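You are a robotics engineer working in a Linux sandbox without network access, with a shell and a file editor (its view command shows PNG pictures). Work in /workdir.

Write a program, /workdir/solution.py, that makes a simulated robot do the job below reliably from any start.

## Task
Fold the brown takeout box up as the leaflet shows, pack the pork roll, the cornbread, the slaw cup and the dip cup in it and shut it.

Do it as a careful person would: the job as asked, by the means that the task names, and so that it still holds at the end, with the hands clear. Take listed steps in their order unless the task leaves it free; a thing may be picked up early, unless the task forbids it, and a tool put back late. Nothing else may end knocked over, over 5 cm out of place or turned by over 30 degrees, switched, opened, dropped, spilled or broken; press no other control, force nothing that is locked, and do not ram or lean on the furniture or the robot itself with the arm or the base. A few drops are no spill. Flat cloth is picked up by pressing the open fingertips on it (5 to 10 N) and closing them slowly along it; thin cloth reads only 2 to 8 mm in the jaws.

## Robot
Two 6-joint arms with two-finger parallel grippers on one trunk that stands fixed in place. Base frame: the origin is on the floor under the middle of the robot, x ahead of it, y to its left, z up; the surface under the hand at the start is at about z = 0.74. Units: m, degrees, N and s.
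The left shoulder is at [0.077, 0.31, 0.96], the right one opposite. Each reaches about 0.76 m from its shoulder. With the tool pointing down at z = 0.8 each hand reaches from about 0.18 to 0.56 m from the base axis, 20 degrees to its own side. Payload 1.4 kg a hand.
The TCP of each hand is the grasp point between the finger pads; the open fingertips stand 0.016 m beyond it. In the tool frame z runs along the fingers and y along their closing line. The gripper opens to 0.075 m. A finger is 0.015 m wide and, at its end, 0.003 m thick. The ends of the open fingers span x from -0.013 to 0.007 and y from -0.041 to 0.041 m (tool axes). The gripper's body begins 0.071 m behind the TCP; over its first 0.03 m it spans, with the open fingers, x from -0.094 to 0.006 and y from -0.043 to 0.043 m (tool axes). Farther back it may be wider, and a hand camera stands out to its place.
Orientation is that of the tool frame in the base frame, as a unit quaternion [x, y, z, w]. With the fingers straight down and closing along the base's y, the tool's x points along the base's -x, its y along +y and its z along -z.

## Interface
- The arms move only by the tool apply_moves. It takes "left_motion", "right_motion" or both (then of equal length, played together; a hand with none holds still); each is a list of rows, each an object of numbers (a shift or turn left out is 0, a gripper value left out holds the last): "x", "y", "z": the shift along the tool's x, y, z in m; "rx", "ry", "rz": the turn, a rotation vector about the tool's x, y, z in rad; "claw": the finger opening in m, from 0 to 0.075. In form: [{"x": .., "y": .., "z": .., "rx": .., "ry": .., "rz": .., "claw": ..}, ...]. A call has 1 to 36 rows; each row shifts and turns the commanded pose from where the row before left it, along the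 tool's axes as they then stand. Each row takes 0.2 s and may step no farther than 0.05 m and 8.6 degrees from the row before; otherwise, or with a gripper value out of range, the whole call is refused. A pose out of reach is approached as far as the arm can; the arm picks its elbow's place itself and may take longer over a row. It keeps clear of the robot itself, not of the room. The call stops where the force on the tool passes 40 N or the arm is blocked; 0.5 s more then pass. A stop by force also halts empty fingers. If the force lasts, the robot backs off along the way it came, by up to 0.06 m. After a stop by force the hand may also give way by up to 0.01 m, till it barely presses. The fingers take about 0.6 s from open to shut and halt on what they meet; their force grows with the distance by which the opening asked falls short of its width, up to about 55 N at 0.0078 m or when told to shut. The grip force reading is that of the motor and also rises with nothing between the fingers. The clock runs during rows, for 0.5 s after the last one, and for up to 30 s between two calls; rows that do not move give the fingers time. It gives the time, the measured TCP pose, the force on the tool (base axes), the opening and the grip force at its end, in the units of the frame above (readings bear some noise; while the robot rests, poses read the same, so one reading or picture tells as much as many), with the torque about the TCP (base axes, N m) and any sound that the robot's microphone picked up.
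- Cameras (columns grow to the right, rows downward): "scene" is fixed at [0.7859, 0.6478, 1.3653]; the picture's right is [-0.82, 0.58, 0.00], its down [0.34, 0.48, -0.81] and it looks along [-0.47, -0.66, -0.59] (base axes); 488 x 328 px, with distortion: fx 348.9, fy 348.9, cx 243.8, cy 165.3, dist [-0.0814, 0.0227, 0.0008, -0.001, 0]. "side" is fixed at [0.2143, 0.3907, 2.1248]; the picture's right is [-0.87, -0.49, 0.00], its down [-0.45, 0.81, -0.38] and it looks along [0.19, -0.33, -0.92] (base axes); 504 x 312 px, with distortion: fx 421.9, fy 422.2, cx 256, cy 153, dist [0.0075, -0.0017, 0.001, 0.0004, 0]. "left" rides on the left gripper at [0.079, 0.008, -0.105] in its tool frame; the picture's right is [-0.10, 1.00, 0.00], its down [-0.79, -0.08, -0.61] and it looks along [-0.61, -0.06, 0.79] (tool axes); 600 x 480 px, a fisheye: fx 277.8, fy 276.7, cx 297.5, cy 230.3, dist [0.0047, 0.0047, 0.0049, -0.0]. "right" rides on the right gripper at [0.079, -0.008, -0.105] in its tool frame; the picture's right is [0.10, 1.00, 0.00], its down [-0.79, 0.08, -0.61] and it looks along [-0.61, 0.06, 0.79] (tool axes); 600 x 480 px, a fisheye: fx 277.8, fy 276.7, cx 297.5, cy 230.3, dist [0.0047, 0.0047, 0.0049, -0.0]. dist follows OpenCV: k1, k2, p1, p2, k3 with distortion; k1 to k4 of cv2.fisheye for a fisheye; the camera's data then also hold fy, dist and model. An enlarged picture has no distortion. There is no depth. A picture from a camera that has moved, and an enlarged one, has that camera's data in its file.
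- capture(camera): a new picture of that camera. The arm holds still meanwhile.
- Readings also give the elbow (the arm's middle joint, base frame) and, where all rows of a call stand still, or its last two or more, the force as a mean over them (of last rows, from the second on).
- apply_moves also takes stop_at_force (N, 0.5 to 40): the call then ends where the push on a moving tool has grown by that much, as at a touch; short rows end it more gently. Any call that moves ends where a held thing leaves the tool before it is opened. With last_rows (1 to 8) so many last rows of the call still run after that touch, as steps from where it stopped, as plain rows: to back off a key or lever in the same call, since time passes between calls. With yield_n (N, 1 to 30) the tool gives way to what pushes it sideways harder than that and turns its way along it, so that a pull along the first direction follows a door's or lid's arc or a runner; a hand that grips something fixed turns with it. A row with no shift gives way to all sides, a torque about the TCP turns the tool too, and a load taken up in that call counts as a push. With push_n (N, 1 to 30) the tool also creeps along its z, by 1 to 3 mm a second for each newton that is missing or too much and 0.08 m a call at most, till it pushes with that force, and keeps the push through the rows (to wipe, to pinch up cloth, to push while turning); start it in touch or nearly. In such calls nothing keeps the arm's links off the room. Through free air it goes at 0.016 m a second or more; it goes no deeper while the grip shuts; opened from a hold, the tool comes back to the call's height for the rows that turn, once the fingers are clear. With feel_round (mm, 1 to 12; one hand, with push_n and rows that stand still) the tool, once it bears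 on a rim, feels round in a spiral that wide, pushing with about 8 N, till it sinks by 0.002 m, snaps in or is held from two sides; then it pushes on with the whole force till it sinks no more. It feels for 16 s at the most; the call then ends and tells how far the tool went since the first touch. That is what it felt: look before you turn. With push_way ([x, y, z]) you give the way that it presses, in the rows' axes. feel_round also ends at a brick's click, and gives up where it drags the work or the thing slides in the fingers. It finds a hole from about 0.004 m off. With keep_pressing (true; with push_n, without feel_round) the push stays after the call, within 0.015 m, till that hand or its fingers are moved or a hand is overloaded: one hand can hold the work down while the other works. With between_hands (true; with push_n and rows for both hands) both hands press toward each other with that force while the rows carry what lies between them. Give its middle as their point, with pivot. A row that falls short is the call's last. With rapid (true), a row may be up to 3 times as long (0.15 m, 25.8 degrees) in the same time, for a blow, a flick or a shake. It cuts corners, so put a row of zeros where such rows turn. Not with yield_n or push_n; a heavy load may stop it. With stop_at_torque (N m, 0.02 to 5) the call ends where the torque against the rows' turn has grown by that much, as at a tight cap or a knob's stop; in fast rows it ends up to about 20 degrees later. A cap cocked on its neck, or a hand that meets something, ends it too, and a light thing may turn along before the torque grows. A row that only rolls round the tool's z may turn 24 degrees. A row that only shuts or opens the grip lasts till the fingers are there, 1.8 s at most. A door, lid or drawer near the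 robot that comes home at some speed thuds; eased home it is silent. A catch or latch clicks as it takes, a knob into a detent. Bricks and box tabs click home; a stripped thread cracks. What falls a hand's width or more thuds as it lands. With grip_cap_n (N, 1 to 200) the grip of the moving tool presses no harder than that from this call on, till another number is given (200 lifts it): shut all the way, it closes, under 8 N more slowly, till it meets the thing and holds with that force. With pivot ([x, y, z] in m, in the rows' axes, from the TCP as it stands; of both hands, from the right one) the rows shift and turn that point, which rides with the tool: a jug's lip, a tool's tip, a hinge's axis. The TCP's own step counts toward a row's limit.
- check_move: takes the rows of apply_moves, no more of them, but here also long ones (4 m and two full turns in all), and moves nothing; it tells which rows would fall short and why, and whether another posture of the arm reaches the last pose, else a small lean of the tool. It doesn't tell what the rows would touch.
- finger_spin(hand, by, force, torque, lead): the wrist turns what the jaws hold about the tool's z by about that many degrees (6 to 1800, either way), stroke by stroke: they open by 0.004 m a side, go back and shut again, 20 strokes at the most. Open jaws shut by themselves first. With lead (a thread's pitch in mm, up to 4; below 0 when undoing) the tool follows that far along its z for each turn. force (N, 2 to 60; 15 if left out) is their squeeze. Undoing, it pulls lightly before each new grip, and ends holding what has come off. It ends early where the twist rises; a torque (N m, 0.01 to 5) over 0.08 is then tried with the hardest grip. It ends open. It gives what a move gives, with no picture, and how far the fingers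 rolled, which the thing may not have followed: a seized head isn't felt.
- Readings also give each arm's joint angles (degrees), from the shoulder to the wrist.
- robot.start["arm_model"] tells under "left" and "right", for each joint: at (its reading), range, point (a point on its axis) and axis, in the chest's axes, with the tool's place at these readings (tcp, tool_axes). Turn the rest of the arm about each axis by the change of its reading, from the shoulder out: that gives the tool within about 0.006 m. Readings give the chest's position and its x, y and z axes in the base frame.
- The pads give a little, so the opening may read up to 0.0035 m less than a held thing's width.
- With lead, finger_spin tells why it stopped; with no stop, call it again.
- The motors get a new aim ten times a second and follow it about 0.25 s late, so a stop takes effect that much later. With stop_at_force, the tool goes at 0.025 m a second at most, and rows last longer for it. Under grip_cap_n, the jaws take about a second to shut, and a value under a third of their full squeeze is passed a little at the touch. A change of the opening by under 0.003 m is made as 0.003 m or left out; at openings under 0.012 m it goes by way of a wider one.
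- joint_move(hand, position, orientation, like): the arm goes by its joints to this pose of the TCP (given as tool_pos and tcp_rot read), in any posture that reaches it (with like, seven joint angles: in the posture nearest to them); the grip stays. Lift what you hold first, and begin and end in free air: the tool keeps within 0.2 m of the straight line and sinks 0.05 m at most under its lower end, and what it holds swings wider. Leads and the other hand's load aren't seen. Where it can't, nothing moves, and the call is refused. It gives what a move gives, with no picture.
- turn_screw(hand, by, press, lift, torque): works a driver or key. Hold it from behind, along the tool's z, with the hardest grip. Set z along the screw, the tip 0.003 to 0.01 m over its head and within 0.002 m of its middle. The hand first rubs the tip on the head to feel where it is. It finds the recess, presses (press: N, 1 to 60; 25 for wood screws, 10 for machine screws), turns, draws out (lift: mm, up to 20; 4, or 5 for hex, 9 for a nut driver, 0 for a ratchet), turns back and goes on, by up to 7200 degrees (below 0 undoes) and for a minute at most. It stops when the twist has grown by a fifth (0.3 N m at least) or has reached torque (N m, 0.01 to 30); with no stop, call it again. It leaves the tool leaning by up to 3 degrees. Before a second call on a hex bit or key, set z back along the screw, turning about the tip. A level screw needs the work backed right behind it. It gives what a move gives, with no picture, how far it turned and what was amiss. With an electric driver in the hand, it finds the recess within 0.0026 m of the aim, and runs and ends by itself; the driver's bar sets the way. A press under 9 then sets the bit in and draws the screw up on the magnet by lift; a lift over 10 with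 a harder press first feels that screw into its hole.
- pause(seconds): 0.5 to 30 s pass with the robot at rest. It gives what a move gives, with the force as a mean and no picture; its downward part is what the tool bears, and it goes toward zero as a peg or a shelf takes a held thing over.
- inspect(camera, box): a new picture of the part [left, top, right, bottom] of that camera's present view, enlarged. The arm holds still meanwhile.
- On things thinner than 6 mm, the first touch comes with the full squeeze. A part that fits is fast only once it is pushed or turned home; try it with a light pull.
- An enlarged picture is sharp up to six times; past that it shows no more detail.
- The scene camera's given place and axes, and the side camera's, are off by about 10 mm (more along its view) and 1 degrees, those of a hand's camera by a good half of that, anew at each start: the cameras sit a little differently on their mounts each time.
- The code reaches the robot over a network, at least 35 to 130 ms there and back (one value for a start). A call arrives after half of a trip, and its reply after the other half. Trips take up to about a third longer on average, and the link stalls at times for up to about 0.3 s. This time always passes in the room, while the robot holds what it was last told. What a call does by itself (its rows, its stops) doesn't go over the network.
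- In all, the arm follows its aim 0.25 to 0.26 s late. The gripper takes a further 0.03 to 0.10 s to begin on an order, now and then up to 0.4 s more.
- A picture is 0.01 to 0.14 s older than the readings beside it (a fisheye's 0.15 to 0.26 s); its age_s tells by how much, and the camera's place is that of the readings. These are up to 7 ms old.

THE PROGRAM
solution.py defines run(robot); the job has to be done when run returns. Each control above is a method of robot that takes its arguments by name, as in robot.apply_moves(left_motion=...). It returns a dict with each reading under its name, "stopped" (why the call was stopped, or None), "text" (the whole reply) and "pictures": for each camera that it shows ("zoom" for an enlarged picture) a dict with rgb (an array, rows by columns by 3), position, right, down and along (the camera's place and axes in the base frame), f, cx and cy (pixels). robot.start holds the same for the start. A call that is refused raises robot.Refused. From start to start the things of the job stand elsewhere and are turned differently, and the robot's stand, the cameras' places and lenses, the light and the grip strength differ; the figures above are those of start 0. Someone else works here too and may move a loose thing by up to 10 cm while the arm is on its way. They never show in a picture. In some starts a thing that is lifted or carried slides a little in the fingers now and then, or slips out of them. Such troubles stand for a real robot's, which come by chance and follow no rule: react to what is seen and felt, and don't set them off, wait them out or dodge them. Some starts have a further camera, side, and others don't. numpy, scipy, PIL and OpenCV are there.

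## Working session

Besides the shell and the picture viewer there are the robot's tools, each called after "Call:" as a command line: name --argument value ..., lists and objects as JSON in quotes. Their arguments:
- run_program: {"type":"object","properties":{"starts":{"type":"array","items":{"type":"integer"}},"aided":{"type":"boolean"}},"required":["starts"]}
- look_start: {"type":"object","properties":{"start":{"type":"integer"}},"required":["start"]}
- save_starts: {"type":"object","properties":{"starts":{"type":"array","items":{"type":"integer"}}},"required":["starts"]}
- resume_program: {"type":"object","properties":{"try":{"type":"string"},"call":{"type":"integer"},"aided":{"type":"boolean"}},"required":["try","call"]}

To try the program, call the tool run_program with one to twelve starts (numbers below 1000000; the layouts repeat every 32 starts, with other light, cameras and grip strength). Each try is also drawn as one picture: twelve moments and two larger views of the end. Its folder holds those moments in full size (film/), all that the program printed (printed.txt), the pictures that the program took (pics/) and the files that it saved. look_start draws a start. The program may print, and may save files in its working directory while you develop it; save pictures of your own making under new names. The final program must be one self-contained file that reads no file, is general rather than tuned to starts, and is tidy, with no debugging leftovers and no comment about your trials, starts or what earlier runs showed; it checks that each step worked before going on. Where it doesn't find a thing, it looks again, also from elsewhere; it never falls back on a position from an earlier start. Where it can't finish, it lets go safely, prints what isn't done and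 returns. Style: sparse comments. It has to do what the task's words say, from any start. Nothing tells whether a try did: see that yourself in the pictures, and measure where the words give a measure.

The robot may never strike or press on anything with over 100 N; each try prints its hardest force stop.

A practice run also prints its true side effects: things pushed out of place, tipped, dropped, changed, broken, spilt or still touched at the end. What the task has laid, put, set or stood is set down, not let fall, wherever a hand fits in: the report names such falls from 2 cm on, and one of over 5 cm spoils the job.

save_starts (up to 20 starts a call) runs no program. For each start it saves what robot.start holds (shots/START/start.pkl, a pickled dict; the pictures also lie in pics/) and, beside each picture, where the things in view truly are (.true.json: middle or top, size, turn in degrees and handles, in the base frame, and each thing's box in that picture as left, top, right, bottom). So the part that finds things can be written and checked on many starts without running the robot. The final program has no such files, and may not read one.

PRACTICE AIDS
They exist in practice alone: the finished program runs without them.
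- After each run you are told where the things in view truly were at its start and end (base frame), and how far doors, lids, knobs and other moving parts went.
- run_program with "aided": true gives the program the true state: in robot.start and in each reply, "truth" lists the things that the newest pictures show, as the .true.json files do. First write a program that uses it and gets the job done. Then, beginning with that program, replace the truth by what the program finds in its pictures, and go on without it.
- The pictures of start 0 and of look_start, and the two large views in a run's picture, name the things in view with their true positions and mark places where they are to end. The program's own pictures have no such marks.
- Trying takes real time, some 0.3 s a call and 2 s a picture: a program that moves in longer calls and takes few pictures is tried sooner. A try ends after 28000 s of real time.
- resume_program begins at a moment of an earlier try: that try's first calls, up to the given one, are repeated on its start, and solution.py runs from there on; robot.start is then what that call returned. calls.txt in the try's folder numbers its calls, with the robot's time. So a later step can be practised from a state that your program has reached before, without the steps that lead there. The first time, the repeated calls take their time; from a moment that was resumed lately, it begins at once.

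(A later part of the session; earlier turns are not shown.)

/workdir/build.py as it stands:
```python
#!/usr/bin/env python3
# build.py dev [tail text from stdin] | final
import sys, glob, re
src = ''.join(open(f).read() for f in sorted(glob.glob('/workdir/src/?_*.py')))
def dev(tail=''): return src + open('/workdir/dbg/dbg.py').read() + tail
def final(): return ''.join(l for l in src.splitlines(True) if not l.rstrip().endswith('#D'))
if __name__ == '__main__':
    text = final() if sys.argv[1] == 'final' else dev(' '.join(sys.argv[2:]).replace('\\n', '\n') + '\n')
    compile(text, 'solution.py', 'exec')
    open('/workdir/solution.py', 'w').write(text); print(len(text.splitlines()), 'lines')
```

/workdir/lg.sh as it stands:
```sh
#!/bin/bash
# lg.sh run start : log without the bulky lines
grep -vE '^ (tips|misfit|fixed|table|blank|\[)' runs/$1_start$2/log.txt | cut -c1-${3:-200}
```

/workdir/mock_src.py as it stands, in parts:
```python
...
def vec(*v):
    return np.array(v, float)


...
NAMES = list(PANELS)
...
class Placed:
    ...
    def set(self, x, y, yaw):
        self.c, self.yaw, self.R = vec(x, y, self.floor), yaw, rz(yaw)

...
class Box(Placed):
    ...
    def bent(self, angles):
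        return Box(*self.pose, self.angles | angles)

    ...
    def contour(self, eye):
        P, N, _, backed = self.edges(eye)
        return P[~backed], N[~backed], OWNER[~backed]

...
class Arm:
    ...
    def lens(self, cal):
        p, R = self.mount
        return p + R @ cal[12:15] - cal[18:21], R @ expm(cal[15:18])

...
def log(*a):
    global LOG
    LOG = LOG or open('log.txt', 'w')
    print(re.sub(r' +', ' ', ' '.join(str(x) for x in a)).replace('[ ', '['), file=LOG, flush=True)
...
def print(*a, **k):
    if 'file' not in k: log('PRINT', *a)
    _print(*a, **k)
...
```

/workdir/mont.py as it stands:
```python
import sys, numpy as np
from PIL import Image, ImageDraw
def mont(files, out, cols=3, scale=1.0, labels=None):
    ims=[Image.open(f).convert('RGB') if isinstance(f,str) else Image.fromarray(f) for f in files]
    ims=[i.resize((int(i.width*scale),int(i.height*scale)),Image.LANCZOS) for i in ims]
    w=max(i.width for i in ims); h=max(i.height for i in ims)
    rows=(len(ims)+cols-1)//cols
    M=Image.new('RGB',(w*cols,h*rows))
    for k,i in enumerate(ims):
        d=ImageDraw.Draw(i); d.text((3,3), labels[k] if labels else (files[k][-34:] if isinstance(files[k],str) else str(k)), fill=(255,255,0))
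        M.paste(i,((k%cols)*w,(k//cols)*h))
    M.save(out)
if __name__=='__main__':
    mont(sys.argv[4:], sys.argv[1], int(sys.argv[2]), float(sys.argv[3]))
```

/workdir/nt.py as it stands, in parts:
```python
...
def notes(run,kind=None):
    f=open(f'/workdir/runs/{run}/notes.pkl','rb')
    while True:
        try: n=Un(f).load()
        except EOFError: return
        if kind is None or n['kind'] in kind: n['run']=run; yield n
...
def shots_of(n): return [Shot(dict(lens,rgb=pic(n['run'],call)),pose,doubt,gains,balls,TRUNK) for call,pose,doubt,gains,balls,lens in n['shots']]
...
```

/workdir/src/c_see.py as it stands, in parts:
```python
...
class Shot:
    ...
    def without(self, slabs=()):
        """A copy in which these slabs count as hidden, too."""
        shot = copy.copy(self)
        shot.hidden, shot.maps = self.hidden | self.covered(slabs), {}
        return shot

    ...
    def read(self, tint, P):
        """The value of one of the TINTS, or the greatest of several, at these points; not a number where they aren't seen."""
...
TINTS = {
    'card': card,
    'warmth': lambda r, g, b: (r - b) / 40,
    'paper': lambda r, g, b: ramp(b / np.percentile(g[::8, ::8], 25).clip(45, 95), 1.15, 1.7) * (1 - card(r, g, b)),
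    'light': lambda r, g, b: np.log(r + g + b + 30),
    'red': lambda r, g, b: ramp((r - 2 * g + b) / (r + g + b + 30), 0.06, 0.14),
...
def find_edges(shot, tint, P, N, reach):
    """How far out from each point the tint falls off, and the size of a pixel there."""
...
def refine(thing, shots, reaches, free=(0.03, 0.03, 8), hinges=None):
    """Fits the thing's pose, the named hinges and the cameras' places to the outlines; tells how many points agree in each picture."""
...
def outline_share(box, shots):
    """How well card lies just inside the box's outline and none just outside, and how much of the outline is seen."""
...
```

```bash
cd /workdir && sed -n 232,237p runs/087_start1/calls.txt | cut -c1-400; grep -n '!!' runs/087_start*/log.txt | grep -v joint_move | cut -c1-420; ls runs/087_start1; for s in 5 10; do echo "#### $s"; ./lg.sh 087 $s 150 | grep -vE 'crease short|glance| fit |^ try|FOOD|seen|leg |shut |down |^ left|^ move|LOOK.*True.*[0-9] $' | head -120; done
```

```text
232 288.7 s apply_moves
233 290.1 s apply_moves
234 291.3 s apply_moves
235 293.3 s apply_moves
236 294.1 s joint_move
237 296.1 s apply_moves
runs/087_start1/log.txt:31: !! 67 apply_moves stopped in row 9 (right hand): the force on the tool passed its limit at 40 N (the readings are from after the stop); the commanded pose is now the measured one
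runs/087_start1/log.txt:135: !! 234 apply_moves stopped in row 4 (right hand): the force on the tool passed its limit at 40 N (the readings are from after the stop); the commanded pose is now the measured one
runs/087_start1/log.txt:149: !! 265 apply_moves stopped in row 4 (right hand): the force on the tool passed its limit at 40 N (the readings are from after the stop); the commanded pose is now the measured one
runs/087_start3/log.txt:98: !! 181 apply_moves stopped in row 4 (right hand): the force on the tool passed its limit at 40 N (the readings are from after the stop); the commanded pose is now the measured one
calls.txt
ck_203.pkl
ck_257.pkl
ck_288.pkl
ck_46.pkl
ck_478.pkl
ck_512.pkl
ck_539.pkl
ck_622.pkl
ck_91.pkl
film
film.png
log.txt
notes.pkl
pics
printed.txt
solution.py
#### 5
 off [-6.8 1.3 -0.6]
== near (try 1) call 48 t 70 cpu 10 [405.2 -203.7 142.4]
 LOOK 61 False err [-15.7 13. 19.2] WRONG 
 LOOK 74 False err [-15.7 7.3 16.8] WRONG 
 LOOK 85 False err [-12.2 7.6 17.3] WRONG 
 LOOK 96 False err [-10.9 6. 16. ] WRONG 
 LOOK 108 False err [-10.3 5. 15.5] WRONG 
 LOOK 121 False err [-11.3 5.2 15.9] WRONG 
 LOOK 134 False err [-17.7 6. 16. ] WRONG 
 LOOK 145 False err [-17.3 5.4 14.6] WRONG 
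 LOOK 159 False err [-17.3 5.1 15.3] WRONG 
 LOOK 170 False err [-19.3 5.5 14. ] WRONG 
 LOOK 183 False err [-15.9 6.4 13.2] WRONG 
 LOOK 195 False err [-13.1 4.8 12.8] WRONG 
 nip 1.00 near right level -2.0 top 40 [0. 0. -1.] [0. 1. 0.]
 200 press A (-10.4 0.5) B (66.6 -2.4) phi -2.2 w 75.0 sq 0.1 <429 -196 151> near=0
 201 close A (-5.3 0.3) B (55.8 -2.2) phi -2.3 w 59.2 sq 7.4 <426 -194 151> near=0
 202 top A (-6.6 -1.8) B (36.1 33.7) phi 39.7 w 53.5 sq 0.0 <427 -195 151> near=14
 nip 1.00 near right level -2.4 top 40 [0. 0. -1.] [0. 1. 0.]
 211 press A (-9.3 1.6) B (67.3 0.8) phi -0.6 w 74.6 sq 0.7 <427 -195 151> near=14
 212 close A (-3.7 1.4) B (55.8 1.0) phi -0.4 w 57.5 sq 5.0 <424 -193 151> near=15
 213 top A (-4.9 -0.7) B (36.8 34.3) phi 40.0 w 52.4 sq 0.2 <425 -194 151> near=52
 pair 0.83 near left z [-0.3 0.4 -0.9] x [-0.1 -0.9 -0.4] pin [-40. 0.] [0.3 -0.1 -0.9]
 pin right [-1.5 -0.3 -3.7]
 228 near 22 err [-5 2 1] pin [2 -1] <425 -194 151> near=23 nfe=-0
 229 near 38 err [4 2 -4] pin [2 0] <425 -194 151> near=31 nfe=-0
 230 near 38 err [2 2 -2] pin [2 0] <425 -194 151> near=34 nfe=-0
 231 near 55 err [5 1 -2] pin [2 0] <425 -194 151> near=47 nfe=-0
 232 near 71 err [-9 1 7] pin [3 0] <425 -194 151> near=80 nfe=-0
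 233 near 87 err [4 1 3] pin [2 0] <425 -194 151> near=81 nfe=-0
 234 near 103 err [-2 1 1] pin [2 0] <425 -194 151> near=102 nfe=-0
 235 near 120 err [2 1 -1] pin [2 0] <425 -194 151> near=116 nfe=-0
 236 near 136 err [3 0 -3] pin [1 0] <425 -194 151> near=134 nfe=-0
 held <425 -194 151> near=160 nbe=-74 nfe=-74
 LOOK 253 False err [-0.3 -0.7 0.7] near=89/91 nbe=0/-36 nfe=0/-36 WRONG ['near back ear', 'near front ear']
== far (try 1) call 253 t 312 cpu 42 [418.2 -192.7 150.4]
 nip 1.00 far right level -2.0 top 40 [0. 0. -1.] [0. -1. 0.]
 310 press A (-10.5 -0.8) B (66.4 -3.6) phi -2.1 w 74.9 sq 0.1 <380 -193 158> far=0
 311 close A (-4.7 0.2) B (56.1 -2.3) phi -2.3 w 58.8 sq 4.7 <384 -195 158> far=1
 312 top A (-8.8 -2.1) B (35.0 32.9) phi 38.6 w 54.0 sq 0.0 <383 -194 158> far=11
 nip 1.00 far right level -2.4 top 40 [0. 0. -1.] [0. -1. 0.]
 321 press A (-10.7 -1.1) B (66.2 -2.7) phi -1.2 w 74.9 sq 0.1 <382 -194 158> far=11
 322 close A (-7.3 -0.2) B (52.7 -2.2) phi -1.9 w 58.0 sq 6.0 <383 -194 158> far=12
 323 top A (-11.1 -2.7) B (32.0 31.3) phi 38.2 w 52.9 sq 0.1 <382 -194 158> far=49
 pair 0.79 far right z [0.2 -0.3 -0.9] x [0.6 -0.7 0.3] pin [40. -0.] [-0.2 0.7 -0.6]
 pin left [3.7 0.8 -4.1]
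 338 far 21 err [6 2 -1] pin [-2 0] <381 -193 158> far=25 ffe=0
 339 far 37 err [-4 2 -6] pin [-1 0] <381 -193 158> far=33 ffe=0
 340 far 37 err [-1 2 -2] pin [-2 0] <381 -193 158> far=38 ffe=0
 341 far 54 err [-4 2 -3] pin [-1 0] <381 -193 158> far=51 ffe=0
 342 far 70 err [5 2 2] pin [-2 -1] <381 -193 158> far=76 ffe=0
 343 far 87 err [-1 2 0] pin [-1 0] <381 -193 158> far=86 ffe=0
 344 far 103 err [-2 2 -2] pin [-1 -1] <381 -193 158> far=101 ffe=0
 345 far 120 err [3 -2 -1] pin [-1 -1] <381 -193 158> far=123 ffe=0
 346 far 136 err [0 -2 2] pin [-1 -1] <381 -193 158> far=134 ffe=-0
 held <381 -193 158> near=90 nbe=-35 nfe=-35 far=159 fbe=-69 ffe=-73
 LOOK 366 True err [-0. 0.8 0.3] near=90/90 nbe=-36/-35 nfe=-35/-35 far=94/95 fbe=0/-39 WRONG ['far back ear']
== far front ear (try 1) call 366 t 464 cpu 63 [374.2 -190.9 157.8]
 pair 0.76 far front ear right z [-0.3 -0.1 -0.9] x [0.8 0.4 -0.3] pin [50. -180.] [-0.1 0.6 -0.8]
 pin left [2.5 0.7 -2.7]
 376 ffe 21 err [2 3 -7] pin [0 1] <381 -193 158> far=88 ffe=-41
 377 ffe 43 err [2 5 -2] pin [0 0] <381 -193 158> far=88 ffe=-41
 378 ffe 64 err [0 2 0] pin [0 -1] <381 -193 158> far=88 ffe=-41
 379 ffe 86 err [-2 1 2] pin [0 -1] <381 -193 158> far=88 ffe=-41
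 380 ffe 107 err [-2 -2 0] pin [0 -1] <381 -193 158> far=88 ffe=-41
 381 ffe 129 err [-4 -1 2] pin [0 0] <381 -193 158> far=88 ffe=-41
 382 ffe 150 err [-2 -2 1] pin [1 0] <381 -193 158> far=88 ffe=-41
 held <381 -193 158> near=90 nbe=-35 nfe=-35 far=88 fbe=-39 ffe=-41
 LOOK 392 True err [0.3 0.4 0.5] near=90/? nbe=-36/-35 nfe=-35/-35 far=89/88 fbe=-38/-39 ffe=86/-41 WRONG ['far front ear']
== far front ear (try 2) call 392 t 504 cpu 70 [373.5 -190.2 157.9]
PRINT Trouble at the step "far front ear": there is no place for the step "far front ear"
 LOOK 396 True err [-0.1 0.4 0.5] near=90/? nbe=-36/-35 nfe=-35/-35 far=89/88 fbe=-38/-39 ffe=98/-41 WRONG ['far front ear']
== far front ear (try 3) call 412 t 504 cpu 73 [373.1 -190.3 157.9]
PRINT Trouble at the step "far front ear": there is no place for the step "far front ear"
 LOOK 416 True err [-0.1 0.3 0.4] near=90/? nbe=-36/-35 nfe=-35/-35 far=89/88 fbe=-38/-39 ffe=98/-41 WRONG ['far front ear']
== far front ear (try 4) call 432 t 504 cpu 76 [373.1 -190.3 157.9]
PRINT Stopped: the step "far front ear" does not succeed. Not done: far front ear, near front ear, far back ear, near back ear, top, pack, far wing, n
END call 432 t 504.4 cpu 76 mem 174 front=-0 top=-0 inner=0 back=-0 lid=0 flap=0 near=90 nbe=-35 nfe=-35 nw=0 far=88 fbe=-39 ffe=-41 fw=0
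#### 10
 off [-8. 4.2 0.6]
== near (try 1) call 48 t 75 cpu 10 [304. -213.8 149.6]
 carry 0.42 cornbread right [-7.4 0. 12.5] [0.7 0. -0.7] [680. -30. 29.5] 0
 carry 0.90 slaw cup left [2. -3.5 12. ] [0.2 -0.4 -0.9] [605. 270. 0.] 30
 carry 0.85 dip cup left [2.5 -2.5 11.5] [0.4 -0.4 -0.8] [665. 210. 0.] 30
 LOOK 115 False err [35.3 22.9 -13. ] WRONG 
 LOOK 128 False err [18.9 3.2 -10.7] WRONG 
 LOOK 142 False err [6.6 -3.6 -6.6] WRONG 
 LOOK 153 False err [4.1 -3.3 -6.5] WRONG 
 nip 1.00 near right level -2.0 top 40 [0. 0. -1.] [0. 1. 0.]
 159 press A (-9.6 0.3) B (67.3 -2.5) phi -2.1 w 74.9 sq 0.0 <390 -111 141> near=0
 160 close A (-4.5 0.1) B (56.7 -2.4) phi -2.4 w 59.3 sq 8.6 <387 -108 142> near=0
 161 top A (-3.7 -1.0) B (38.6 35.1) phi 40.5 w 53.6 sq 0.0 <388 -109 142> near=14
 nip 1.00 near right level -2.4 top 40 [0. 0. -1.] [0. 1. 0.]
 172 press A (-9.3 1.0) B (67.6 -0.2) phi -0.9 w 74.9 sq 0.0 <388 -109 142> near=14
 173 close A (-5.1 1.1) B (54.7 -0.4) phi -1.4 w 57.8 sq 3.4 <386 -107 142> near=14
 174 top A (-4.9 -0.4) B (37.1 34.2) phi 39.5 w 52.4 sq 0.1 <386 -108 142> near=58
 pair 0.84 near left z [-0.2 0.3 -0.9] x [0.2 1. 0.2] pin [-40. -0.] [0.3 0. -0.9]
 pin right [-1.8 -0.3 -2.8]
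 189 near 25 err [-4 1 -1] pin [2 -1] <386 -108 142> near=22 nfe=0
 190 near 43 err [5 0 -5] pin [2 0] <386 -108 142> near=33 nfe=0
 191 near 43 err [1 0 -1] pin [2 0] <386 -108 142> near=39 nfe=0
 192 near 62 err [5 0 0] pin [2 0] <386 -108 142> near=55 nfe=0
 193 near 80 err [-10 1 5] pin [3 0] <386 -108 142> near=90 nfe=0
 194 near 99 err [3 0 3] pin [1 0] <386 -108 142> near=94 nfe=0
 195 near 117 err [4 0 -4] pin [2 0] <386 -108 142> near=112 nfe=0
 196 near 136 err [5 0 -5] pin [1 0] <386 -108 142> near=132 nfe=0
 held <387 -108 142> near=158 nbe=-69 nfe=-66
 LOOK 212 True err [-0.8 0.7 -0.2] near=89/89 nbe=0/-32 nfe=0/-31 WRONG ['near back ear', 'near front ear']
== far (try 1) call 212 t 303 cpu 31 [378.2 -103.1 142.3]
 carry 0.53 pork roll left [2.7 -0.5 17.9] [0.7 -0.1 -0.7] [650. 90. 174.8] -45
 nip 1.00 far right level -2.0 top 40 [0. 0. -1.] [0. -1. 0.]
 263 press A (-11.0 -0.1) B (65.8 -2.7) phi -1.9 w 74.9 sq 0.0 <377 -57 138> far=0
 264 close A (-6.7 0.4) B (54.9 -2.0) phi -2.2 w 59.7 sq 9.9 <379 -58 138> far=0
 265 top A (-5.9 -0.9) B (36.8 35.4) phi 40.3 w 54.0 sq 0.0 <379 -58 138> far=15
 pair 0.77 far right z [0.2 -0.6 -0.8] x [0.5 0.8 -0.5] pin [40. -0.] [-0.3 0.2 -0.9]
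 pin left [-3.1 3. -3.2]
 280 far 15 err [4 1 -3] pin [-2 0] <378 -57 138> far=15 ffe=0
 281 far 32 err [-3 0 -5] pin [-2 0] <378 -57 138> far=22 ffe=0
 282 far 32 err [-1 1 -2] pin [-2 0] <378 -57 138> far=26 ffe=0
 283 far 50 err [-5 1 -3] pin [-2 -1] <378 -57 138> far=40 ffe=0
 284 far 50 err [-1 2 0] pin [-2 -2] <378 -57 138> far=45 ffe=0
 285 far 67 err [-2 -1 4] pin [-1 -1] <378 -56 138> far=64 ffe=0
 286 far 84 err [10 -1 3] pin [-1 -1] <378 -56 138> far=96 ffe=0
 287 far 101 err [-2 -2 0] pin [-1 -1] <378 -56 138> far=96 ffe=0
 288 far 119 err [-5 -1 -2] pin [-1 -1] <378 -56 138> far=111 ffe=0
 289 far 136 err [1 1 -1] pin [-1 -1] <378 -56 138> far=135 ffe=-1
 held <378 -56 138> near=89 nbe=-32 nfe=-31 far=160 fbe=-75 ffe=-75
 LOOK 306 True err [-0.7 0.7 -0.5] near=89/89 nbe=-33/? nfe=-31/-31 far=92/92 fbe=0/-36 WRONG ['far back ear']
== far front ear (try 1) call 306 t 429 cpu 46 [369.3 -51.1 138.1]
 pair 0.58 far front ear right z [-0.3 -0.4 -0.9] x [0.5 0.7 -0.5] pin [50. -120.] [-0.5 0.6 -0.6]
 pin left [0.5 1.5 -3.7]
 317 ffe 21 err [-1 -4 1] pin [0 0] <378 -56 138> far=96 ffe=11
 318 ffe 43 err [-11 -2 2] pin [0 -1] <378 -56 138> far=100 ffe=18
 319 ffe 64 err [-15 1 2] pin [2 -1] <368 -53 135 t2> far=116 ffe=19
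 320 ffe 86 err [-22 9 4] pin [7 3] <344 -45 127 t2> far=122 ffe=20
 321 ffe 107 err [-23 -5 12] pin [10 3] <337 -41 125 t3> far=122 ffe=22
 322 ffe 129 err [-14 -30 16] pin [10 3] <337 -41 125 t3> far=121 ffe=22
 323 ffe 150 err [-14 -34 20] pin [10 2] <336 -41 125 t1> far=109 ffe=21
 324 ffe 150 err [-23 -23 19] pin [10 2] <336 -41 125 t1> far=103 ffe=20
 held <336 -41 125 t1> front=-3 top=3 near=88 nbe=-32 nfe=-31 far=103 fbe=-36 ffe=20
 LOOK 334 True err [-0.9 -0.7 -0.4] near=89/88 nbe=-33/? nfe=-32/-31 far=93/92 fbe=-36/-36 ffe=5/? 
== far front ear (try 2) call 334 t 470 cpu 53 [328.2 -37.5 125.2]
 LOOK 348 True err [-0.7 -0.2 -0.5] near=89/88 nbe=-33/? nfe=-31/-31 far=92/91 fbe=-36/-36 ffe=4/? 
 LOOK 362 True err [-0.8 0.4 -0.2] near=89/88 nbe=-33/? nfe=-31/-31 far=92/91 fbe=-36/-36 ffe=4/? 
 LOOK 377 True err [-0.9 0.5 -0.3] near=89/88 nbe=-33/? nfe=-31/-31 far=92/91 fbe=-35/-36 ffe=5/? 
 LOOK 392 True err [-0.6 -0.3 -0.7] near=89/88 nbe=-33/? nfe=-31/-31 far=92/91 fbe=-35/-36 ffe=4/? 
 pair 0.64 far front ear right z [-0.1 -0.3 -0.9] x [-0.7 0.7 -0.2] pin [50. -180.] [-0.2 0.4 -0.9]
 pin left [-0.1 1.8 -4.6]
 403 ffe 25 err [-1 4 -6] pin [0 0] <379 -76 136> far=94 ffe=28
 404 ffe 46 err [-2 -1 6] pin [0 0] <379 -76 136> far=95 ffe=32
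 405 ffe 67 err [-12 -7 8] pin [0 0] <378 -76 135 t1> far=98 ffe=33
 406 ffe 88 err [-11 1 10] pin [3 -2] <356 -62 128 t1> far=99 ffe=38
 407 ffe 108 err [-10 -9 11] pin [4 -2] <344 -53 124 t1> far=98 ffe=39
 408 ffe 129 err [-4 -22 11] pin [5 -1] <339 -50 123> far=92 ffe=50
 409 ffe 150 err [-8 0 -1] pin [5 0] <339 -51 123 t1> far=75 ffe=136
 held <339 -51 123 t1> near=88 nfe=-31 far=75 fbe=-36 ffe=136
== far (try 2) call 419 t 588 cpu 70 [330. -47.9 123.2]
 LOOK 432 True err [-0.3 -0.3 0. ] near=88/88 nbe=-33/? nfe=-31/-31 far=83/83 fbe=-35/-36 ffe=76/? 
 LOOK 446 True err [-0.2 -0.7 0.1] near=88/88 nbe=-33/-32 nfe=-31/-31 far=83/83 fbe=-35/-36 ffe=76/? 
 LOOK 458 True err [-0.1 -0.5 -0.9] near=88/88 nbe=-33/-32 nfe=-31/-31 far=84/83 fbe=-36/-36 ffe=76/? 
 LOOK 471 True err [0.1 0.4 -0.8] near=88/88 nbe=-33/-32 nfe=-31/-31 far=84/83 fbe=-35/-36 ffe=76/? 
 pair 0.93 far right z [0.3 -0.1 -0.9] x [0.6 0.8 0.1] pin [40. -0.] [-0.1 0.1 -1. ]
 pin left [-1.5 0.7 -3. ]
 482 far 88 err [4 3 -6] pin [-1 0] <377 -55 130> far=92 ffe=75
 483 far 93 err [1 3 -3] pin [-1 -1] <377 -55 130> far=92 ffe=75
 484 far 98 err [-2 0 1] pin [-1 -1] <377 -54 130> far=92 ffe=75
 held <377 -54 130> near=88 nbe=-32 nfe=-31 far=92 fbe=-36 ffe=75
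== near front ear (try 1) call 494 t 686 cpu 81 [368.7 -50. 129.8]
PRINT Trouble at the step "near front ear": there is no place for the step "near front ear"
 LOOK 498 True err [-0.2 0.1 -0.8] near=89/88 nbe=-32/? nfe=98/-31 far=92/92 fbe=-35/-36 ffe=77/75 WRONG ['near front ear']
== near front ear (try 2) call 514 t 686 cpu 84 [368.9 -49.6 129.8]
PRINT Trouble at the step "near front ear": there is no place for the step "near front ear"
 LOOK 518 True err [-0.3 0.2 -0.8] near=89/88 nbe=-32/? nfe=98/-31 far=93/92 fbe=-36/-36 ffe=77/75 WRONG ['near front ear']
== near front ear (try 3) call 534 t 686 cpu 87 [368.7 -49.6 129.8]
PRINT Trouble at the step "near front ear": there is no place for the step "near front ear"
 LOOK 538 True err [-0.2 0.1 -0.8] near=89/88 nbe=-32/? nfe=98/-31 far=92/92 fbe=-35/-36 ffe=78/75 WRONG ['near front ear']
== near front ear (try 4) call 554 t 686 cpu 90 [368.8 -49.7 129.8]
PRINT Stopped: the step "near front ear" does not succeed. Not done: near front ear, far back ear, near back ear, top, pack, far wing, near wing, flap
END call 554 t 686.0 cpu 90 mem 174 front=0 top=-0 inner=0 back=0 lid=-0 flap=0 near=88 nbe=-32 nfe=-31 nw=0 far=92 fbe=-36 ffe=75 fw=0
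```

```bash
cd /workdir && python3 - <<'E'
import re,glob
for f in sorted(glob.glob('runs/087_start*/log.txt')):
    cur=[]
    for l in open(f):
        m=re.match(r' crease short (\S+) a (\S+) sunk (\S+) \[\s*(\S+)\s+(\S+)\s+(\S+?)\s*\] .*?(near|far)=(\d+)',l)
        if m: cur.append((float(m[2]),float(m[6]),int(m[8]),m[7]))
        elif cur:
            print(f[9:16],cur[0][3],' '.join('%.0f/%d(%.0fN)'%(a-cur[0][0]+135,t,F) for a,F,t,_ in cur), 'a0',cur[0][0]); cur=[]
E
```

```text
start1/ near 135/135(6N) 140/137(11N) 146/142(16N) 148/145(16N) 151/147(16N) 152/148(16N) 153/150(16N) 155/152(16N) 157/154(16N) 158/155(16N) 158/155(16N) a0 135.5
start1/ far 135/136(6N) 140/139(11N) 145/144(13N) 148/147(13N) 150/148(13N) 151/150(13N) 157/157(13N) 160/160(14N) a0 133.3
start10 near 135/136(6N) 140/138(11N) 146/143(16N) 149/147(16N) 151/148(16N) 154/151(16N) 161/158(16N) a0 134.7
start10 far 135/136(6N) 144/141(11N) 150/145(13N) 152/147(13N) 154/149(13N) 156/152(13N) 162/158(13N) 165/160(13N) a0 135.0
start17 near 135/135(6N) 140/139(11N) 145/143(15N) 149/146(15N) 150/147(15N) 150/148(15N) 150/148(15N) 152/150(15N) 156/154(14N) 160/159(14N) a0 135.2
start17 far 135/135(6N) 140/139(10N) 143/142(10N) 143/142(10N) 143/142(10N) 144/142(10N) 144/143(10N) 144/143(10N) 144/143(10N) 144/143(10N) 144/143(10N) a0 136.3
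start2/ near 135/135(6N) 138/136(11N) 145/141(16N) 148/143(16N) 149/144(16N) 150/146(16N) 152/147(16N) 152/147(16N) 152/147(16N) 153/148(16N) 153/148(16N) a0 138.3
start2/ far 135/136(6N) 141/139(8N) 144/142(8N) 144/142(8N) 145/143(8N) 145/143(8N) 145/143(8N) 145/143(8N) 145/143(8N) 146/144(8N) 146/144(8N) a0 132.3
start3/ near 135/134(6N) 137/135(11N) 141/138(16N) 143/140(16N) 146/142(16N) 147/143(16N) 148/144(16N) 149/145(16N) 149/146(16N) 149/146(16N) 150/146(16N) a0 129.4
start3/ far 135/135(6N) 142/140(11N) 151/145(16N) 154/149(16N) 158/154(16N) 162/160(16N) 164/160(16N) a0 135.4
start5/ near 135/136(6N) 137/137(11N) 144/143(16N) 148/146(16N) 149/148(16N) 152/150(16N) 157/156(16N) 160/160(16N) a0 134.3
start5/ far 135/135(6N) 145/142(11N) 154/147(14N) 157/150(13N) 164/158(14N) 166/159(15N) 166/159(16N) 166/159(16N) 164/159(15N) 164/159(15N) 164/159(15N) a0 137.1
```

```bash
cd /workdir && cat > t_look.py <<'E'
from nt import *
import sys
def stats(box,shots):
    out=[]
    for sh in shots:
        P,N,_=box.contour(sh.eye)
        i,o=sh.read('card',P-N*0.003),sh.read('card',P+N*0.003)
        off,pix=find_edges(sh,'card',P,N,0.004)
        ok=np.isfinite(i+o)
        out.append('%d: in %.2f out %.2f edge %.2f px %.1f'%(ok.sum(),np.nanmean(i),np.nanmean(o),(np.abs(off[ok])<np.maximum(0.0015,pix[ok])).mean(),np.median(pix)*1000))
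    return ' | '.join(out)
for s in (17,5,1,10):
    ns=list(notes('087_start%d'%s,['look']))
    for n in ns[::max(1,len(ns)//4)][:5]:
        shots=[x.without(n['things']) for x in shots_of(n)]
        tr=n['truth']; box=n['box'].bent({k:v for k,v in n['known'].items() if k in NAMES and abs(v)>1.5})
        box.set(*(vec(*n['known']['box'][:3])+n['off']))
        refine(box,shots,(0.004,0.002))
        print(s,n['call'],'%.2f'%outline_share(box,shots)[0],stats(box,shots))
E
python3 t_look.py
```

```text
17 57 0.45 136: in 0.50 out 0.01 edge 0.99 px 1.6 | 155: in 0.44 out 0.01 edge 0.94 px 1.6 | 78: in 0.46 out 0.02 edge 0.94 px 1.2
17 164 0.63 187: in 0.65 out 0.02 edge 0.96 px 1.6 | 140: in 0.72 out 0.01 edge 0.99 px 1.4 | 156: in 0.68 out 0.01 edge 0.99 px 1.3 | 200: in 0.58 out 0.02 edge 0.96 px 1.7
17 231 0.61 182: in 0.65 out 0.02 edge 0.98 px 1.9 | 140: in 0.64 out 0.03 edge 0.99 px 2.0 | 160: in 0.68 out 0.02 edge 0.98 px 1.3 | 204: in 0.59 out 0.02 edge 0.96 px 1.6
17 319 0.63 178: in 0.66 out 0.04 edge 0.96 px 1.7 | 203: in 0.74 out 0.05 edge 0.92 px 1.5 | 203: in 0.70 out 0.04 edge 0.97 px 1.4 | 195: in 0.64 out 0.07 edge 0.89 px 1.6
17 399 0.61 170: in 0.63 out 0.05 edge 0.95 px 1.8 | 203: in 0.68 out 0.06 edge 0.93 px 1.8 | 194: in 0.67 out 0.03 edge 0.97 px 1.4 | 180: in 0.65 out 0.07 edge 0.88 px 1.6
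5 61 0.49 139: in 0.49 out 0.04 edge 0.96 px 1.5 | 90: in 0.51 out 0.03 edge 0.99 px 2.2 | 129: in 0.59 out 0.01 edge 0.99 px 1.3 | 180: in 0.54 out 0.08 edge 0.86 px 1.8
5 134 0.49 127: in 0.49 out 0.04 edge 0.95 px 1.5 | 87: in 0.52 out 0.03 edge 1.00 px 2.2 | 157: in 0.59 out 0.00 edge 0.99 px 1.3 | 179: in 0.52 out 0.07 edge 0.89 px 1.8
5 206 0.53 158: in 0.53 out 0.03 edge 0.97 px 1.4 | 130: in 0.55 out 0.06 edge 0.95 px 2.1 | 53: in 0.74 out 0.01 edge 0.98 px 0.8
5 306 0.59 161: in 0.61 out 0.05 edge 0.94 px 1.5 | 133: in 0.57 out 0.06 edge 0.97 px 2.2 | 186: in 0.74 out 0.02 edge 0.99 px 1.3 | 174: in 0.59 out 0.05 edge 0.91 px 1.8
5 416 0.61 157: in 0.66 out 0.05 edge 0.96 px 1.6 | 150: in 0.56 out 0.13 edge 0.91 px 2.3 | 178: in 0.80 out 0.02 edge 0.99 px 1.3 | 189: in 0.68 out 0.07 edge 0.92 px 1.5
1 75 0.60 105: in 0.68 out 0.04 edge 0.89 px 1.7 | 98: in 0.60 out 0.01 edge 0.94 px 1.5 | 90: in 0.69 out 0.01 edge 0.96 px 1.5 | 113: in 0.52 out 0.02 edge 0.89 px 1.7
1 203 0.70 156: in 0.73 out 0.03 edge 0.92 px 1.5 | 136: in 0.75 out 0.03 edge 0.91 px 1.3 | 137: in 0.72 out 0.01 edge 0.98 px 1.2 | 155: in 0.70 out 0.04 edge 0.93 px 1.7
1 340 0.65 136: in 0.68 out 0.03 edge 0.91 px 1.7 | 150: in 0.66 out 0.05 edge 0.93 px 1.7 | 155: in 0.70 out 0.02 edge 0.97 px 1.5 | 151: in 0.68 out 0.03 edge 0.94 px 1.7
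1 442 0.65 130: in 0.67 out 0.04 edge 0.94 px 1.7 | 147: in 0.67 out 0.04 edge 0.93 px 1.7 | 157: in 0.70 out 0.02 edge 0.99 px 1.5 | 151: in 0.68 out 0.03 edge 0.93 px 1.7
1 622 0.78 183: in 0.88 out 0.04 edge 0.91 px 1.5 | 175: in 0.82 out 0.04 edge 0.88 px 1.3 | 174: in 0.82 out 0.02 edge 0.97 px 1.3 | 175: in 0.75 out 0.06 edge 0.90 px 1.6
10 115 0.49 85: in 0.58 out 0.02 edge 0.92 px 1.6 | 117: in 0.52 out 0.02 edge 0.94 px 1.6 | 107: in 0.47 out 0.00 edge 0.98 px 1.3 | 165: in 0.52 out 0.04 edge 0.94 px 1.9
10 212 0.66 149: in 0.72 out 0.03 edge 0.95 px 1.4 | 167: in 0.69 out 0.03 edge 0.93 px 1.3 | 164: in 0.66 out 0.01 edge 0.99 px 1.4 | 159: in 0.69 out 0.03 edge 0.94 px 1.7
10 348 0.74 195: in 0.79 out 0.04 edge 0.93 px 1.5 | 169: in 0.79 out 0.05 edge 0.95 px 1.5 | 191: in 0.77 out 0.02 edge 0.97 px 1.5 | 154: in 0.78 out 0.06 edge 0.93 px 1.6
10 446 0.70 164: in 0.76 out 0.03 edge 0.93 px 1.6 | 189: in 0.74 out 0.11 edge 0.93 px 1.5 | 193: in 0.77 out 0.03 edge 0.94 px 1.5 | 188: in 0.75 out 0.04 edge 0.90 px 1.6
10 538 0.74 162: in 0.83 out 0.06 edge 0.91 px 1.6 | 151: in 0.76 out 0.05 edge 0.94 px 1.6 | 175: in 0.79 out 0.01 edge 0.98 px 1.4 | 171: in 0.75 out 0.03 edge 0.92 px 1.5
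```

```bash
cd /workdir && cat > t_tint.py <<'E'
from nt import *
TINTS['ratio']=lambda r,g,b:(r-b)/(r+g+b+30)
for s in (17,5,1,10,2,3):
    ns=list(notes('087_start%d'%s,['look']))
    for n in (ns[0],ns[-1]):
        shots=[x.without(n['things']) for x in shots_of(n)]
        box=n['box'].bent({k:v for k,v in n['known'].items() if k in NAMES and abs(v)>1.5})
        box.set(*(vec(*n['known']['box'][:3])+n['off']))
        refine(box,shots,(0.004,0.002))
        out=[]
        for sh in shots:
            P,N,_=box.contour(sh.eye)
            out.append('in %s out %s'%tuple(np.round(np.nanpercentile(sh.read('ratio',P+N*d),q)*1000).astype(int) for d,q in((-0.004,(10,50,90)),(0.004,(50,90)))))
        print(s,n['call'],' | '.join(out))
n=list(notes('087_start17',['look']))[-1]
shots=shots_of(n)
box=n['box'].bent({k:v for k,v in n['known'].items() if k in NAMES and abs(v)>1.5})
ims=[cv2.resize(np.uint8(s.lens['rgb']),(600,450)) for s in shots]
Image.fromarray(np.vstack([np.hstack(ims[:2]),np.hstack(ims[2:])])).save('m.png')
E
python3 t_tint.py
```

```text
17 57 in [85 90 95] out [13 23] | in [82 86 90] out [ 4 21] | in [61 88 94] out [-7  7]
17 439 in [ 85  93 123] out [18 45] | in [ 84 107 123] out [13 50] | in [ 81 104 128] out [15 36] | in [ 73 106 134] out [13 52]
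5 61 in [ 78  88 102] out [ 7 18] | in [ 82  89 101] out [22 32] | in [ 88  95 107] out [ 8 32] | in [ 75  94 103] out [13 64]
5 416 in [ 80 103 137] out [11 39] | in [ 68  96 110] out [34 61] | in [ 91 115 149] out [ 5 32] | in [ 75 106 128] out [10 61]
1 75 in [ 97 102 112] out [ 9 37] | in [ 91  96 103] out [-1 10] | in [ 94 101 111] out [ 3 14] | in [ 85  91 103] out [16 33]
1 622 in [101 121 139] out [ 9 28] | in [ 94 112 146] out [ 1 38] | in [ 89 124 147] out [ 7 26] | in [ 89 107 136] out [11 41]
10 115 in [ 88  94 102] out [ 8 18] | in [ 83  91 106] out [ 7 21] | in [80 88 99] out [ 2 11] | in [ 85  89 101] out [18 37]
10 538 in [ 93 120 138] out [14 36] | in [ 86 121 144] out [ 7 34] | in [ 84 120 148] out [ 5 20] | in [ 89 113 125] out [12 33]
2 60 in [ 90  96 103] out [20 38] | in [ 88  94 100] out [27 52] | in [ 93  99 107] out [19 37] | in [ 92 102 111] out [17 38]
2 329 in [ 90 100 118] out [20 73] | in [ 87  98 116] out [27 44] | in [ 96 111 137] out [18 82] | in [ 93 109 145] out [27 81]
3 83 in [ 85  99 109] out [ 9 42] | in [ 94 107 117] out [ 7 23] | in [ 83  97 114] out [ 8 18] | in [ 90  96 106] out [ 9 27]
3 503 in [ 92 122 135] out [13 90] | in [ 97 121 139] out [ 9 28] | in [ 85 118 137] out [ 9 36] | in [ 92 113 133] out [ 4 31]
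```

View /workdir/m.png

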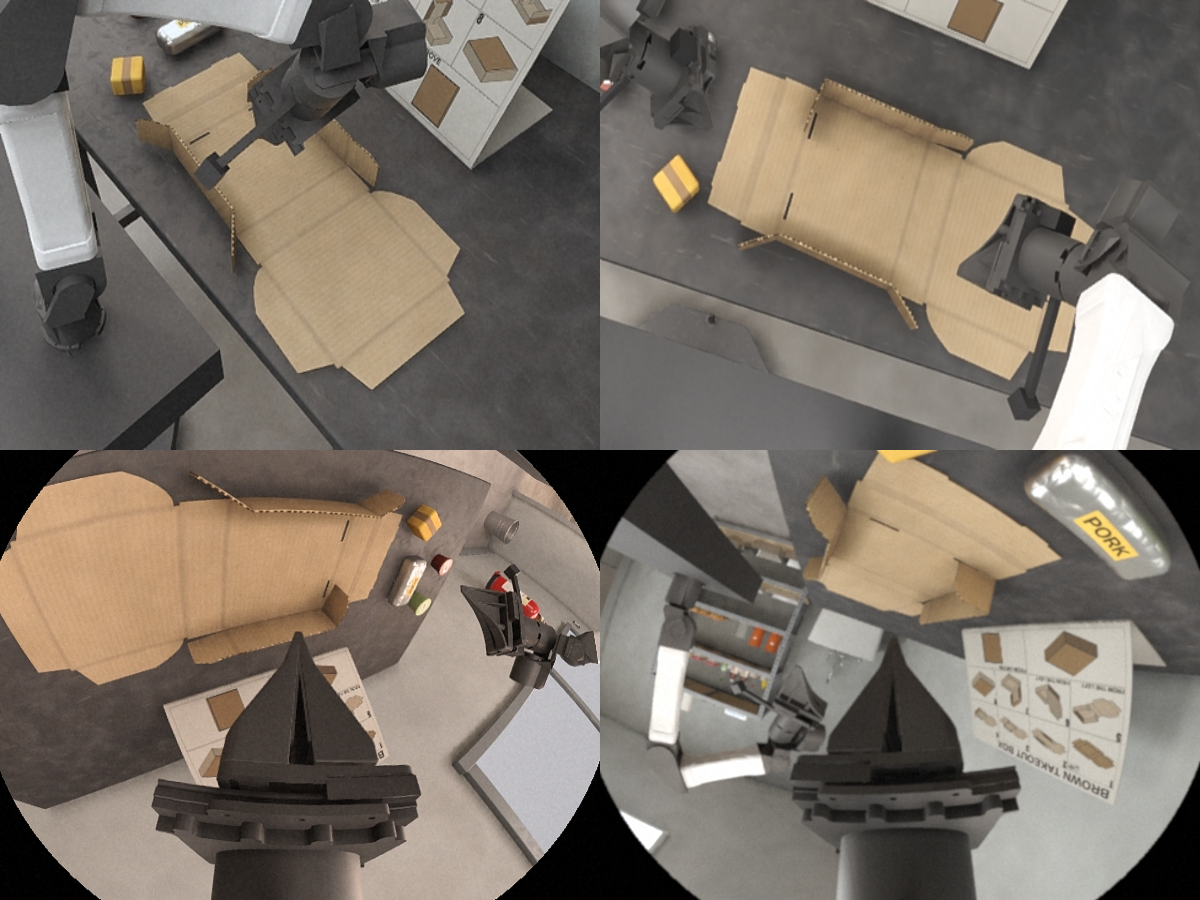

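```bash
cd /workdir && ls -t *.py | head -30; cat ed.py; cat mock.py
```

```text
mock_src.py
t_tint.py
t_look.py
solution.py
nt.py
t5.py
ed.py
smap.py
mock.py
lint.py
build.py
t4.py
t3.py
t2.py
t.py
fmap.py
lay2.py
tp.py
tv.py
lay.py
geo.py
mont.py
ov.py
def sub(f,a,b,n=1):
    import glob
    f=glob.glob('/workdir/src/'+f+'*.py')[0] if '/' not in f else f
    s=open(f).read(); assert s.count(a)>=1,('missing',f,a); assert n==0 or s.count(a)==n,('count',f,a,s.count(a)); open(f,'w').write(s.replace(a,b))
import sys, os, pickle, time
os.environ['OMP_NUM_THREADS']='1'; os.environ['OPENBLAS_NUM_THREADS']='1'
sys.path.insert(0,'/workdir')
import build
exec(compile(build.dev(),'/workdir/mock_src.py','exec')); open('/workdir/mock_src.py','w').write(build.dev())
LAY=pickle.load(open('/workdir/layouts.pkl','rb'))
def table_of(l):
    yaw=azimuth(l['outs'][0]); t=Table(yaw,np.full(4,9.0))
    for o,r in zip(l['outs'],l['reach']): t.reaches[np.argmax(t.outs@o)]=r
    k=np.argmin(np.abs(wrap(yaw+np.arange(0,360,90)-l['box'][2])))
    return Table(yaw+90*k,np.roll(t.reaches,-k))
class Mock:
    class Refused(Exception): pass
    def __init__(s,n):
        s.start=pickle.load(open(f'/workdir/shots/{n if n!=31 else 63}/start.pkl','rb')); s.t=0; s.job=None; s.hold=None; s.rows=0
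    def reply(s):
        r={'stopped':None,'text':'','t':s.t}
        fr=sys._getframe(); names=[]
        while fr: names.append(fr.f_code.co_name); fr=fr.f_back
        for a in s.job.arms:
            p,R=fk(a.name,a.joints(*a.goal)); w=a.claw; sq=0
            if a.claw==0 and 'carry' in names and 'hover' not in names: w=0.048
            if a.claw<0.01 and ('haul' in names or 'lock_front' in names) and 'travel' not in names and 'pair' not in names: w=0.01
            if 'nip' in names: sq=10
            r|={a.name+'_tool_pos':p-R@TIP,a.name+'_tcp_rot':Rot.from_matrix(R).as_quat(),a.name+'_gripper_width':w,a.name+'_finger_force':sq,a.name+'_joint angles':[0]*7}
        if 'lock_front' in names and s.cap==8: r['text']='left heard: click, click'
        return r
    def apply_moves(s,left_motion=None,right_motion=None,grip_cap_n=None):
        s.cap=grip_cap_n
        for m in (left_motion,right_motion):
            for r in m or []:
                assert norm(vec(r['x'],r['y'],r['z']))<=0.05 and np.degrees(norm(vec(r['rx'],r['ry'],r['rz'])))<=8.6 and 0<=r.get('claw',0)<=0.075,r
        n=len(left_motion or right_motion); assert 1<=n<=36
        s.t+=0.2*n+0.65; s.rows+=n; return s.reply()
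    def pause(s,seconds): s.t+=seconds; return s.reply()
class MJob(Job):
    def setup(s,l):
        s.box=Box(*l['box']); s.leaflet=Leaflet(*l['leaflet']); s.table=table_of(l); s.foods={k:Food(k,*v) for k,v in l['foods'].items()}; s.watch(); s.events=[]
    def shot(s,*a,**k): return None
    def look(s,turned=(),spread=0.0,hands=None):
        if not hands: s.watch()
        else: s.box.angles[turned[0]]+=6
    def glance(s,arm): pass
    def spot(s,name,shots,near,spread,floor=TABLE): return s.foods[name]
    def drag(s,arm,spot,stance,goal,load):
        s.events.append('D%.0f'%(norm(goal.c-s.box.c)*1000)); super().drag(arm,spot,stance,goal,load)
    def haul(s,o): c=s.box.c; super().haul(o); s.events.append('H%.0f'%(norm(c-s.box.c)*1000))
    def shelve(s,name,claimed): s.events.append('S:'+name[:4]); super().shelve(name,claimed)
    def do(s,step): super().do(step); s.events.append(abbr(step))
    def recover(s,step): s.events.append('!'+abbr(step).upper()); super().recover(step)
def play_layout(n):
    global TAP,LOG,NOTES
    os.makedirs(f'/tmp/mock/{n}',exist_ok=True); os.chdir(f'/tmp/mock/{n}'); os.system('rm -f ck_*'); LOG=NOTES=None
    m=Mock(n); TAP=Tap(m); job=m.job=MJob(TAP); c=time.process_time(); res='ok'
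    job.setup(LAY[n])
    try: job.work()
    except Failed as e: res='FAILED '+str(e)
    _print(n,res,'t %.0f calls %d cpu %.0f'%(m.t,TAP.n,time.process_time()-c),' '.join(job.events),flush=True)
    return job
if __name__=='__main__':
    for n in sys.argv[1:]:
        try: play_layout(int(n))
        except Exception: _print(n,traceback.format_exc())
```

```bash
cd /workdir && for f in t2 t3 t4 t5; do echo "--- $f"; cat $f.py | head -40; done
```

```text
--- t2
from tv import *
LAY=pickle.load(open('layouts.pkl','rb'))
tiles=[]
for n in (0,22,16):
    o=things(n); sh=start_shots(n); L=list(sh.values()); b=find_blank(L); sh=dict(zip(sh,L))
    t=o['brown takeout box']; dy=wrap(t['yaw']-b.yaw)
    for name in ('cornbread','slaw cup','dip cup'):
      for k in ('scene','side'):
        f=LAY[n%32]['foods'][name]; c=b.c+rz(-dy)@(vec(*f[:2],TABLE)-vec(*t['centre'][:2],TABLE)); g=Food(name,*c[:2],f[2]-dy); s=sh[k]
        uv=s.uv(g.c+UP*.02); K=5; M=np.array([[K,0,100-K*uv[0]],[0,K,100-K*uv[1]]],float)
        s.read(g.tint,g.c[None])
        a=cv2.warpAffine(np.clip(s.rgb,0,255).astype(np.uint8),M,(200,200),flags=cv2.INTER_CUBIC); m=cv2.warpAffine(np.nan_to_num(s.maps[g.tint],nan=.3)*255,M,(200,200)).astype(np.uint8); m=np.dstack([m]*3)
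        for (tint,P,w) in g.marks(s.eye,0.005):
            for p in s.uv(P)@M[:,:2].T+M[:,2]: cv2.circle(m,(int(p[0]),int(p[1])),1,(0,255,0) if w>0 else (255,0,0),-1)
        tiles.append(np.hstack([a,m]))
mont(tiles,'m.png',4,1.1)
--- t3
from lay2 import *
def grips(f):
    grid = np.meshgrid(f.turns(), np.arange(-30, 76, 5.0), (0, -12, 12, -24, 24) if f.long else (0,-10,10,-20,20), (0, -0.02, 0.02, -0.04, 0.04) if f.long else (0,))
    turn, pitch, side, along = (a.ravel() for a in grid)
    Rs = rz(turn) @ rx(side) @ ry(-pitch) @ frame(-UP, vec(-1, 0, 0))
    low = 0.008 + lowest(Rs, f.size[1] + 0.012)
    depth = np.clip(f.size[2] * 0.55 - low, 0.004, 0.01)
    tips = np.multiply.outer(along, vec(1, 0, 0)) + Rs[..., 2] * [1, 1, 0] * depth[:, None] + UP * np.maximum(low, f.size[2] * 0.3)[:, None]
    return tips, Rs, np.abs(pitch) / 250 + np.abs(side) / 80 + np.abs(along) * 8, np.c_[pitch,side,along*100]
for n,l in sorted(LAY.items()):
    F={k:Food(k,*v) for k,v in l['foods'].items()}; box=Box(*l['box']); out=[]
    for k,f in F.items():
        things=Leaflet(*l['leaflet']).slabs()+[s for g in F.values() if g is not f for s in g.slabs()]
        tips,Rs,flaw,info=grips(f); best=(-9,)
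        for arm in ARMS:
            P,Q=f.w(tips),f.R@Rs
            m=rate(arm,[(P+UP*z,Q,ZERO,box,(),min(WIDE,f.size[1]+.022)) for z in (0,0.025)],things); i=np.argmax(m-flaw)
            if m[i]-flaw[i]>best[0]: best=m[i]-flaw[i],arm.name[0],norm((f.c-shoulder(arm.name))[:2]),info[i]
        out.append('%s %5.2f %s %.2f %-14s'%(k[0],best[0],best[1],min(norm((f.c-shoulder(a))[:2]) for a in SIDE),best[3].astype(int)))
    print(n,*out)
--- t4
from lay2 import *
box=Box(0,-3,0)
for z0 in (0.006,0.012):
  for side in (0,10,20,30):
    out=[]
    for turn in range(-50,51,10):
        r,pitch=(a.ravel() for a in np.meshgrid(np.arange(0.6,0.77,0.002),np.arange(30,80,1.5)))
        Rs=rz(turn)@rx(side)@ry(-pitch)@frame(-UP,vec(-1,0,0))
        tips=shoulder('left')*[1,1,0]+np.outer(r,(1,0,0))+UP*(TABLE+np.maximum(z0+lowest(Rs,0.075),0.012))[:,None]
        m=rate(L,[(tips,Rs,ZERO,box,(),WIDE)],[])
        ok=m>0.36
        i=np.argmax(r*ok); out.append('%.3f/%2.0f/%2.0f'%(r[i]*ok[i],pitch[i],(tips[i,2]-TABLE)*1000))
    print(z0,side,*out)
for n in (0,4,6,16,20,25):
    for k,v in LAY[n]['foods'].items():
        f=Food(k,*v); d={a:(norm((f.c-shoulder(a))[:2]).round(3),round((f.yaw-azimuth(f.c-shoulder(a))+f.turns()[1]/2)%f.turns()[1]-f.turns()[1]/2)) for a in SIDE}
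        if min(x[0] for x in d.values())>.67: print(n,k,d)
--- t5
from nt import *
for s in range(6):
    run=f'086_start{s}'; TAP=None
    class Rb: start=pickle.load(open(f'/workdir/shots/{s}/start.pkl','rb'))
    c=Cell(Rb); n=next(notes(run,['views'])); c.box=Box(*n['box']); views={a:n['views'][a.name] for a in c.arms}
    calibrate(c.arms,c.box,views,{a:[] for a in c.arms},c.lenses)
    tips={}
    for a in c.arms:
        fs=sorted(glob.glob(f'runs/{run}/pics/*_{a.name}.png'))[1:9]
        tips[a]=c.fingertips(a,[dict(c.lenses[a.name],rgb=np.array(Image.open(f).convert('RGB'))) for f in fs])
    print(s,'\n'.join(x.replace('\n',' ') for x in QUIET)); QUIET.clear()
    print(calibrate(c.arms,c.box,views,tips,c.lenses),[(a.cal/CAL_SIGMA)[18:21] for a in c.arms],[len(t) for t in tips.values()])
```

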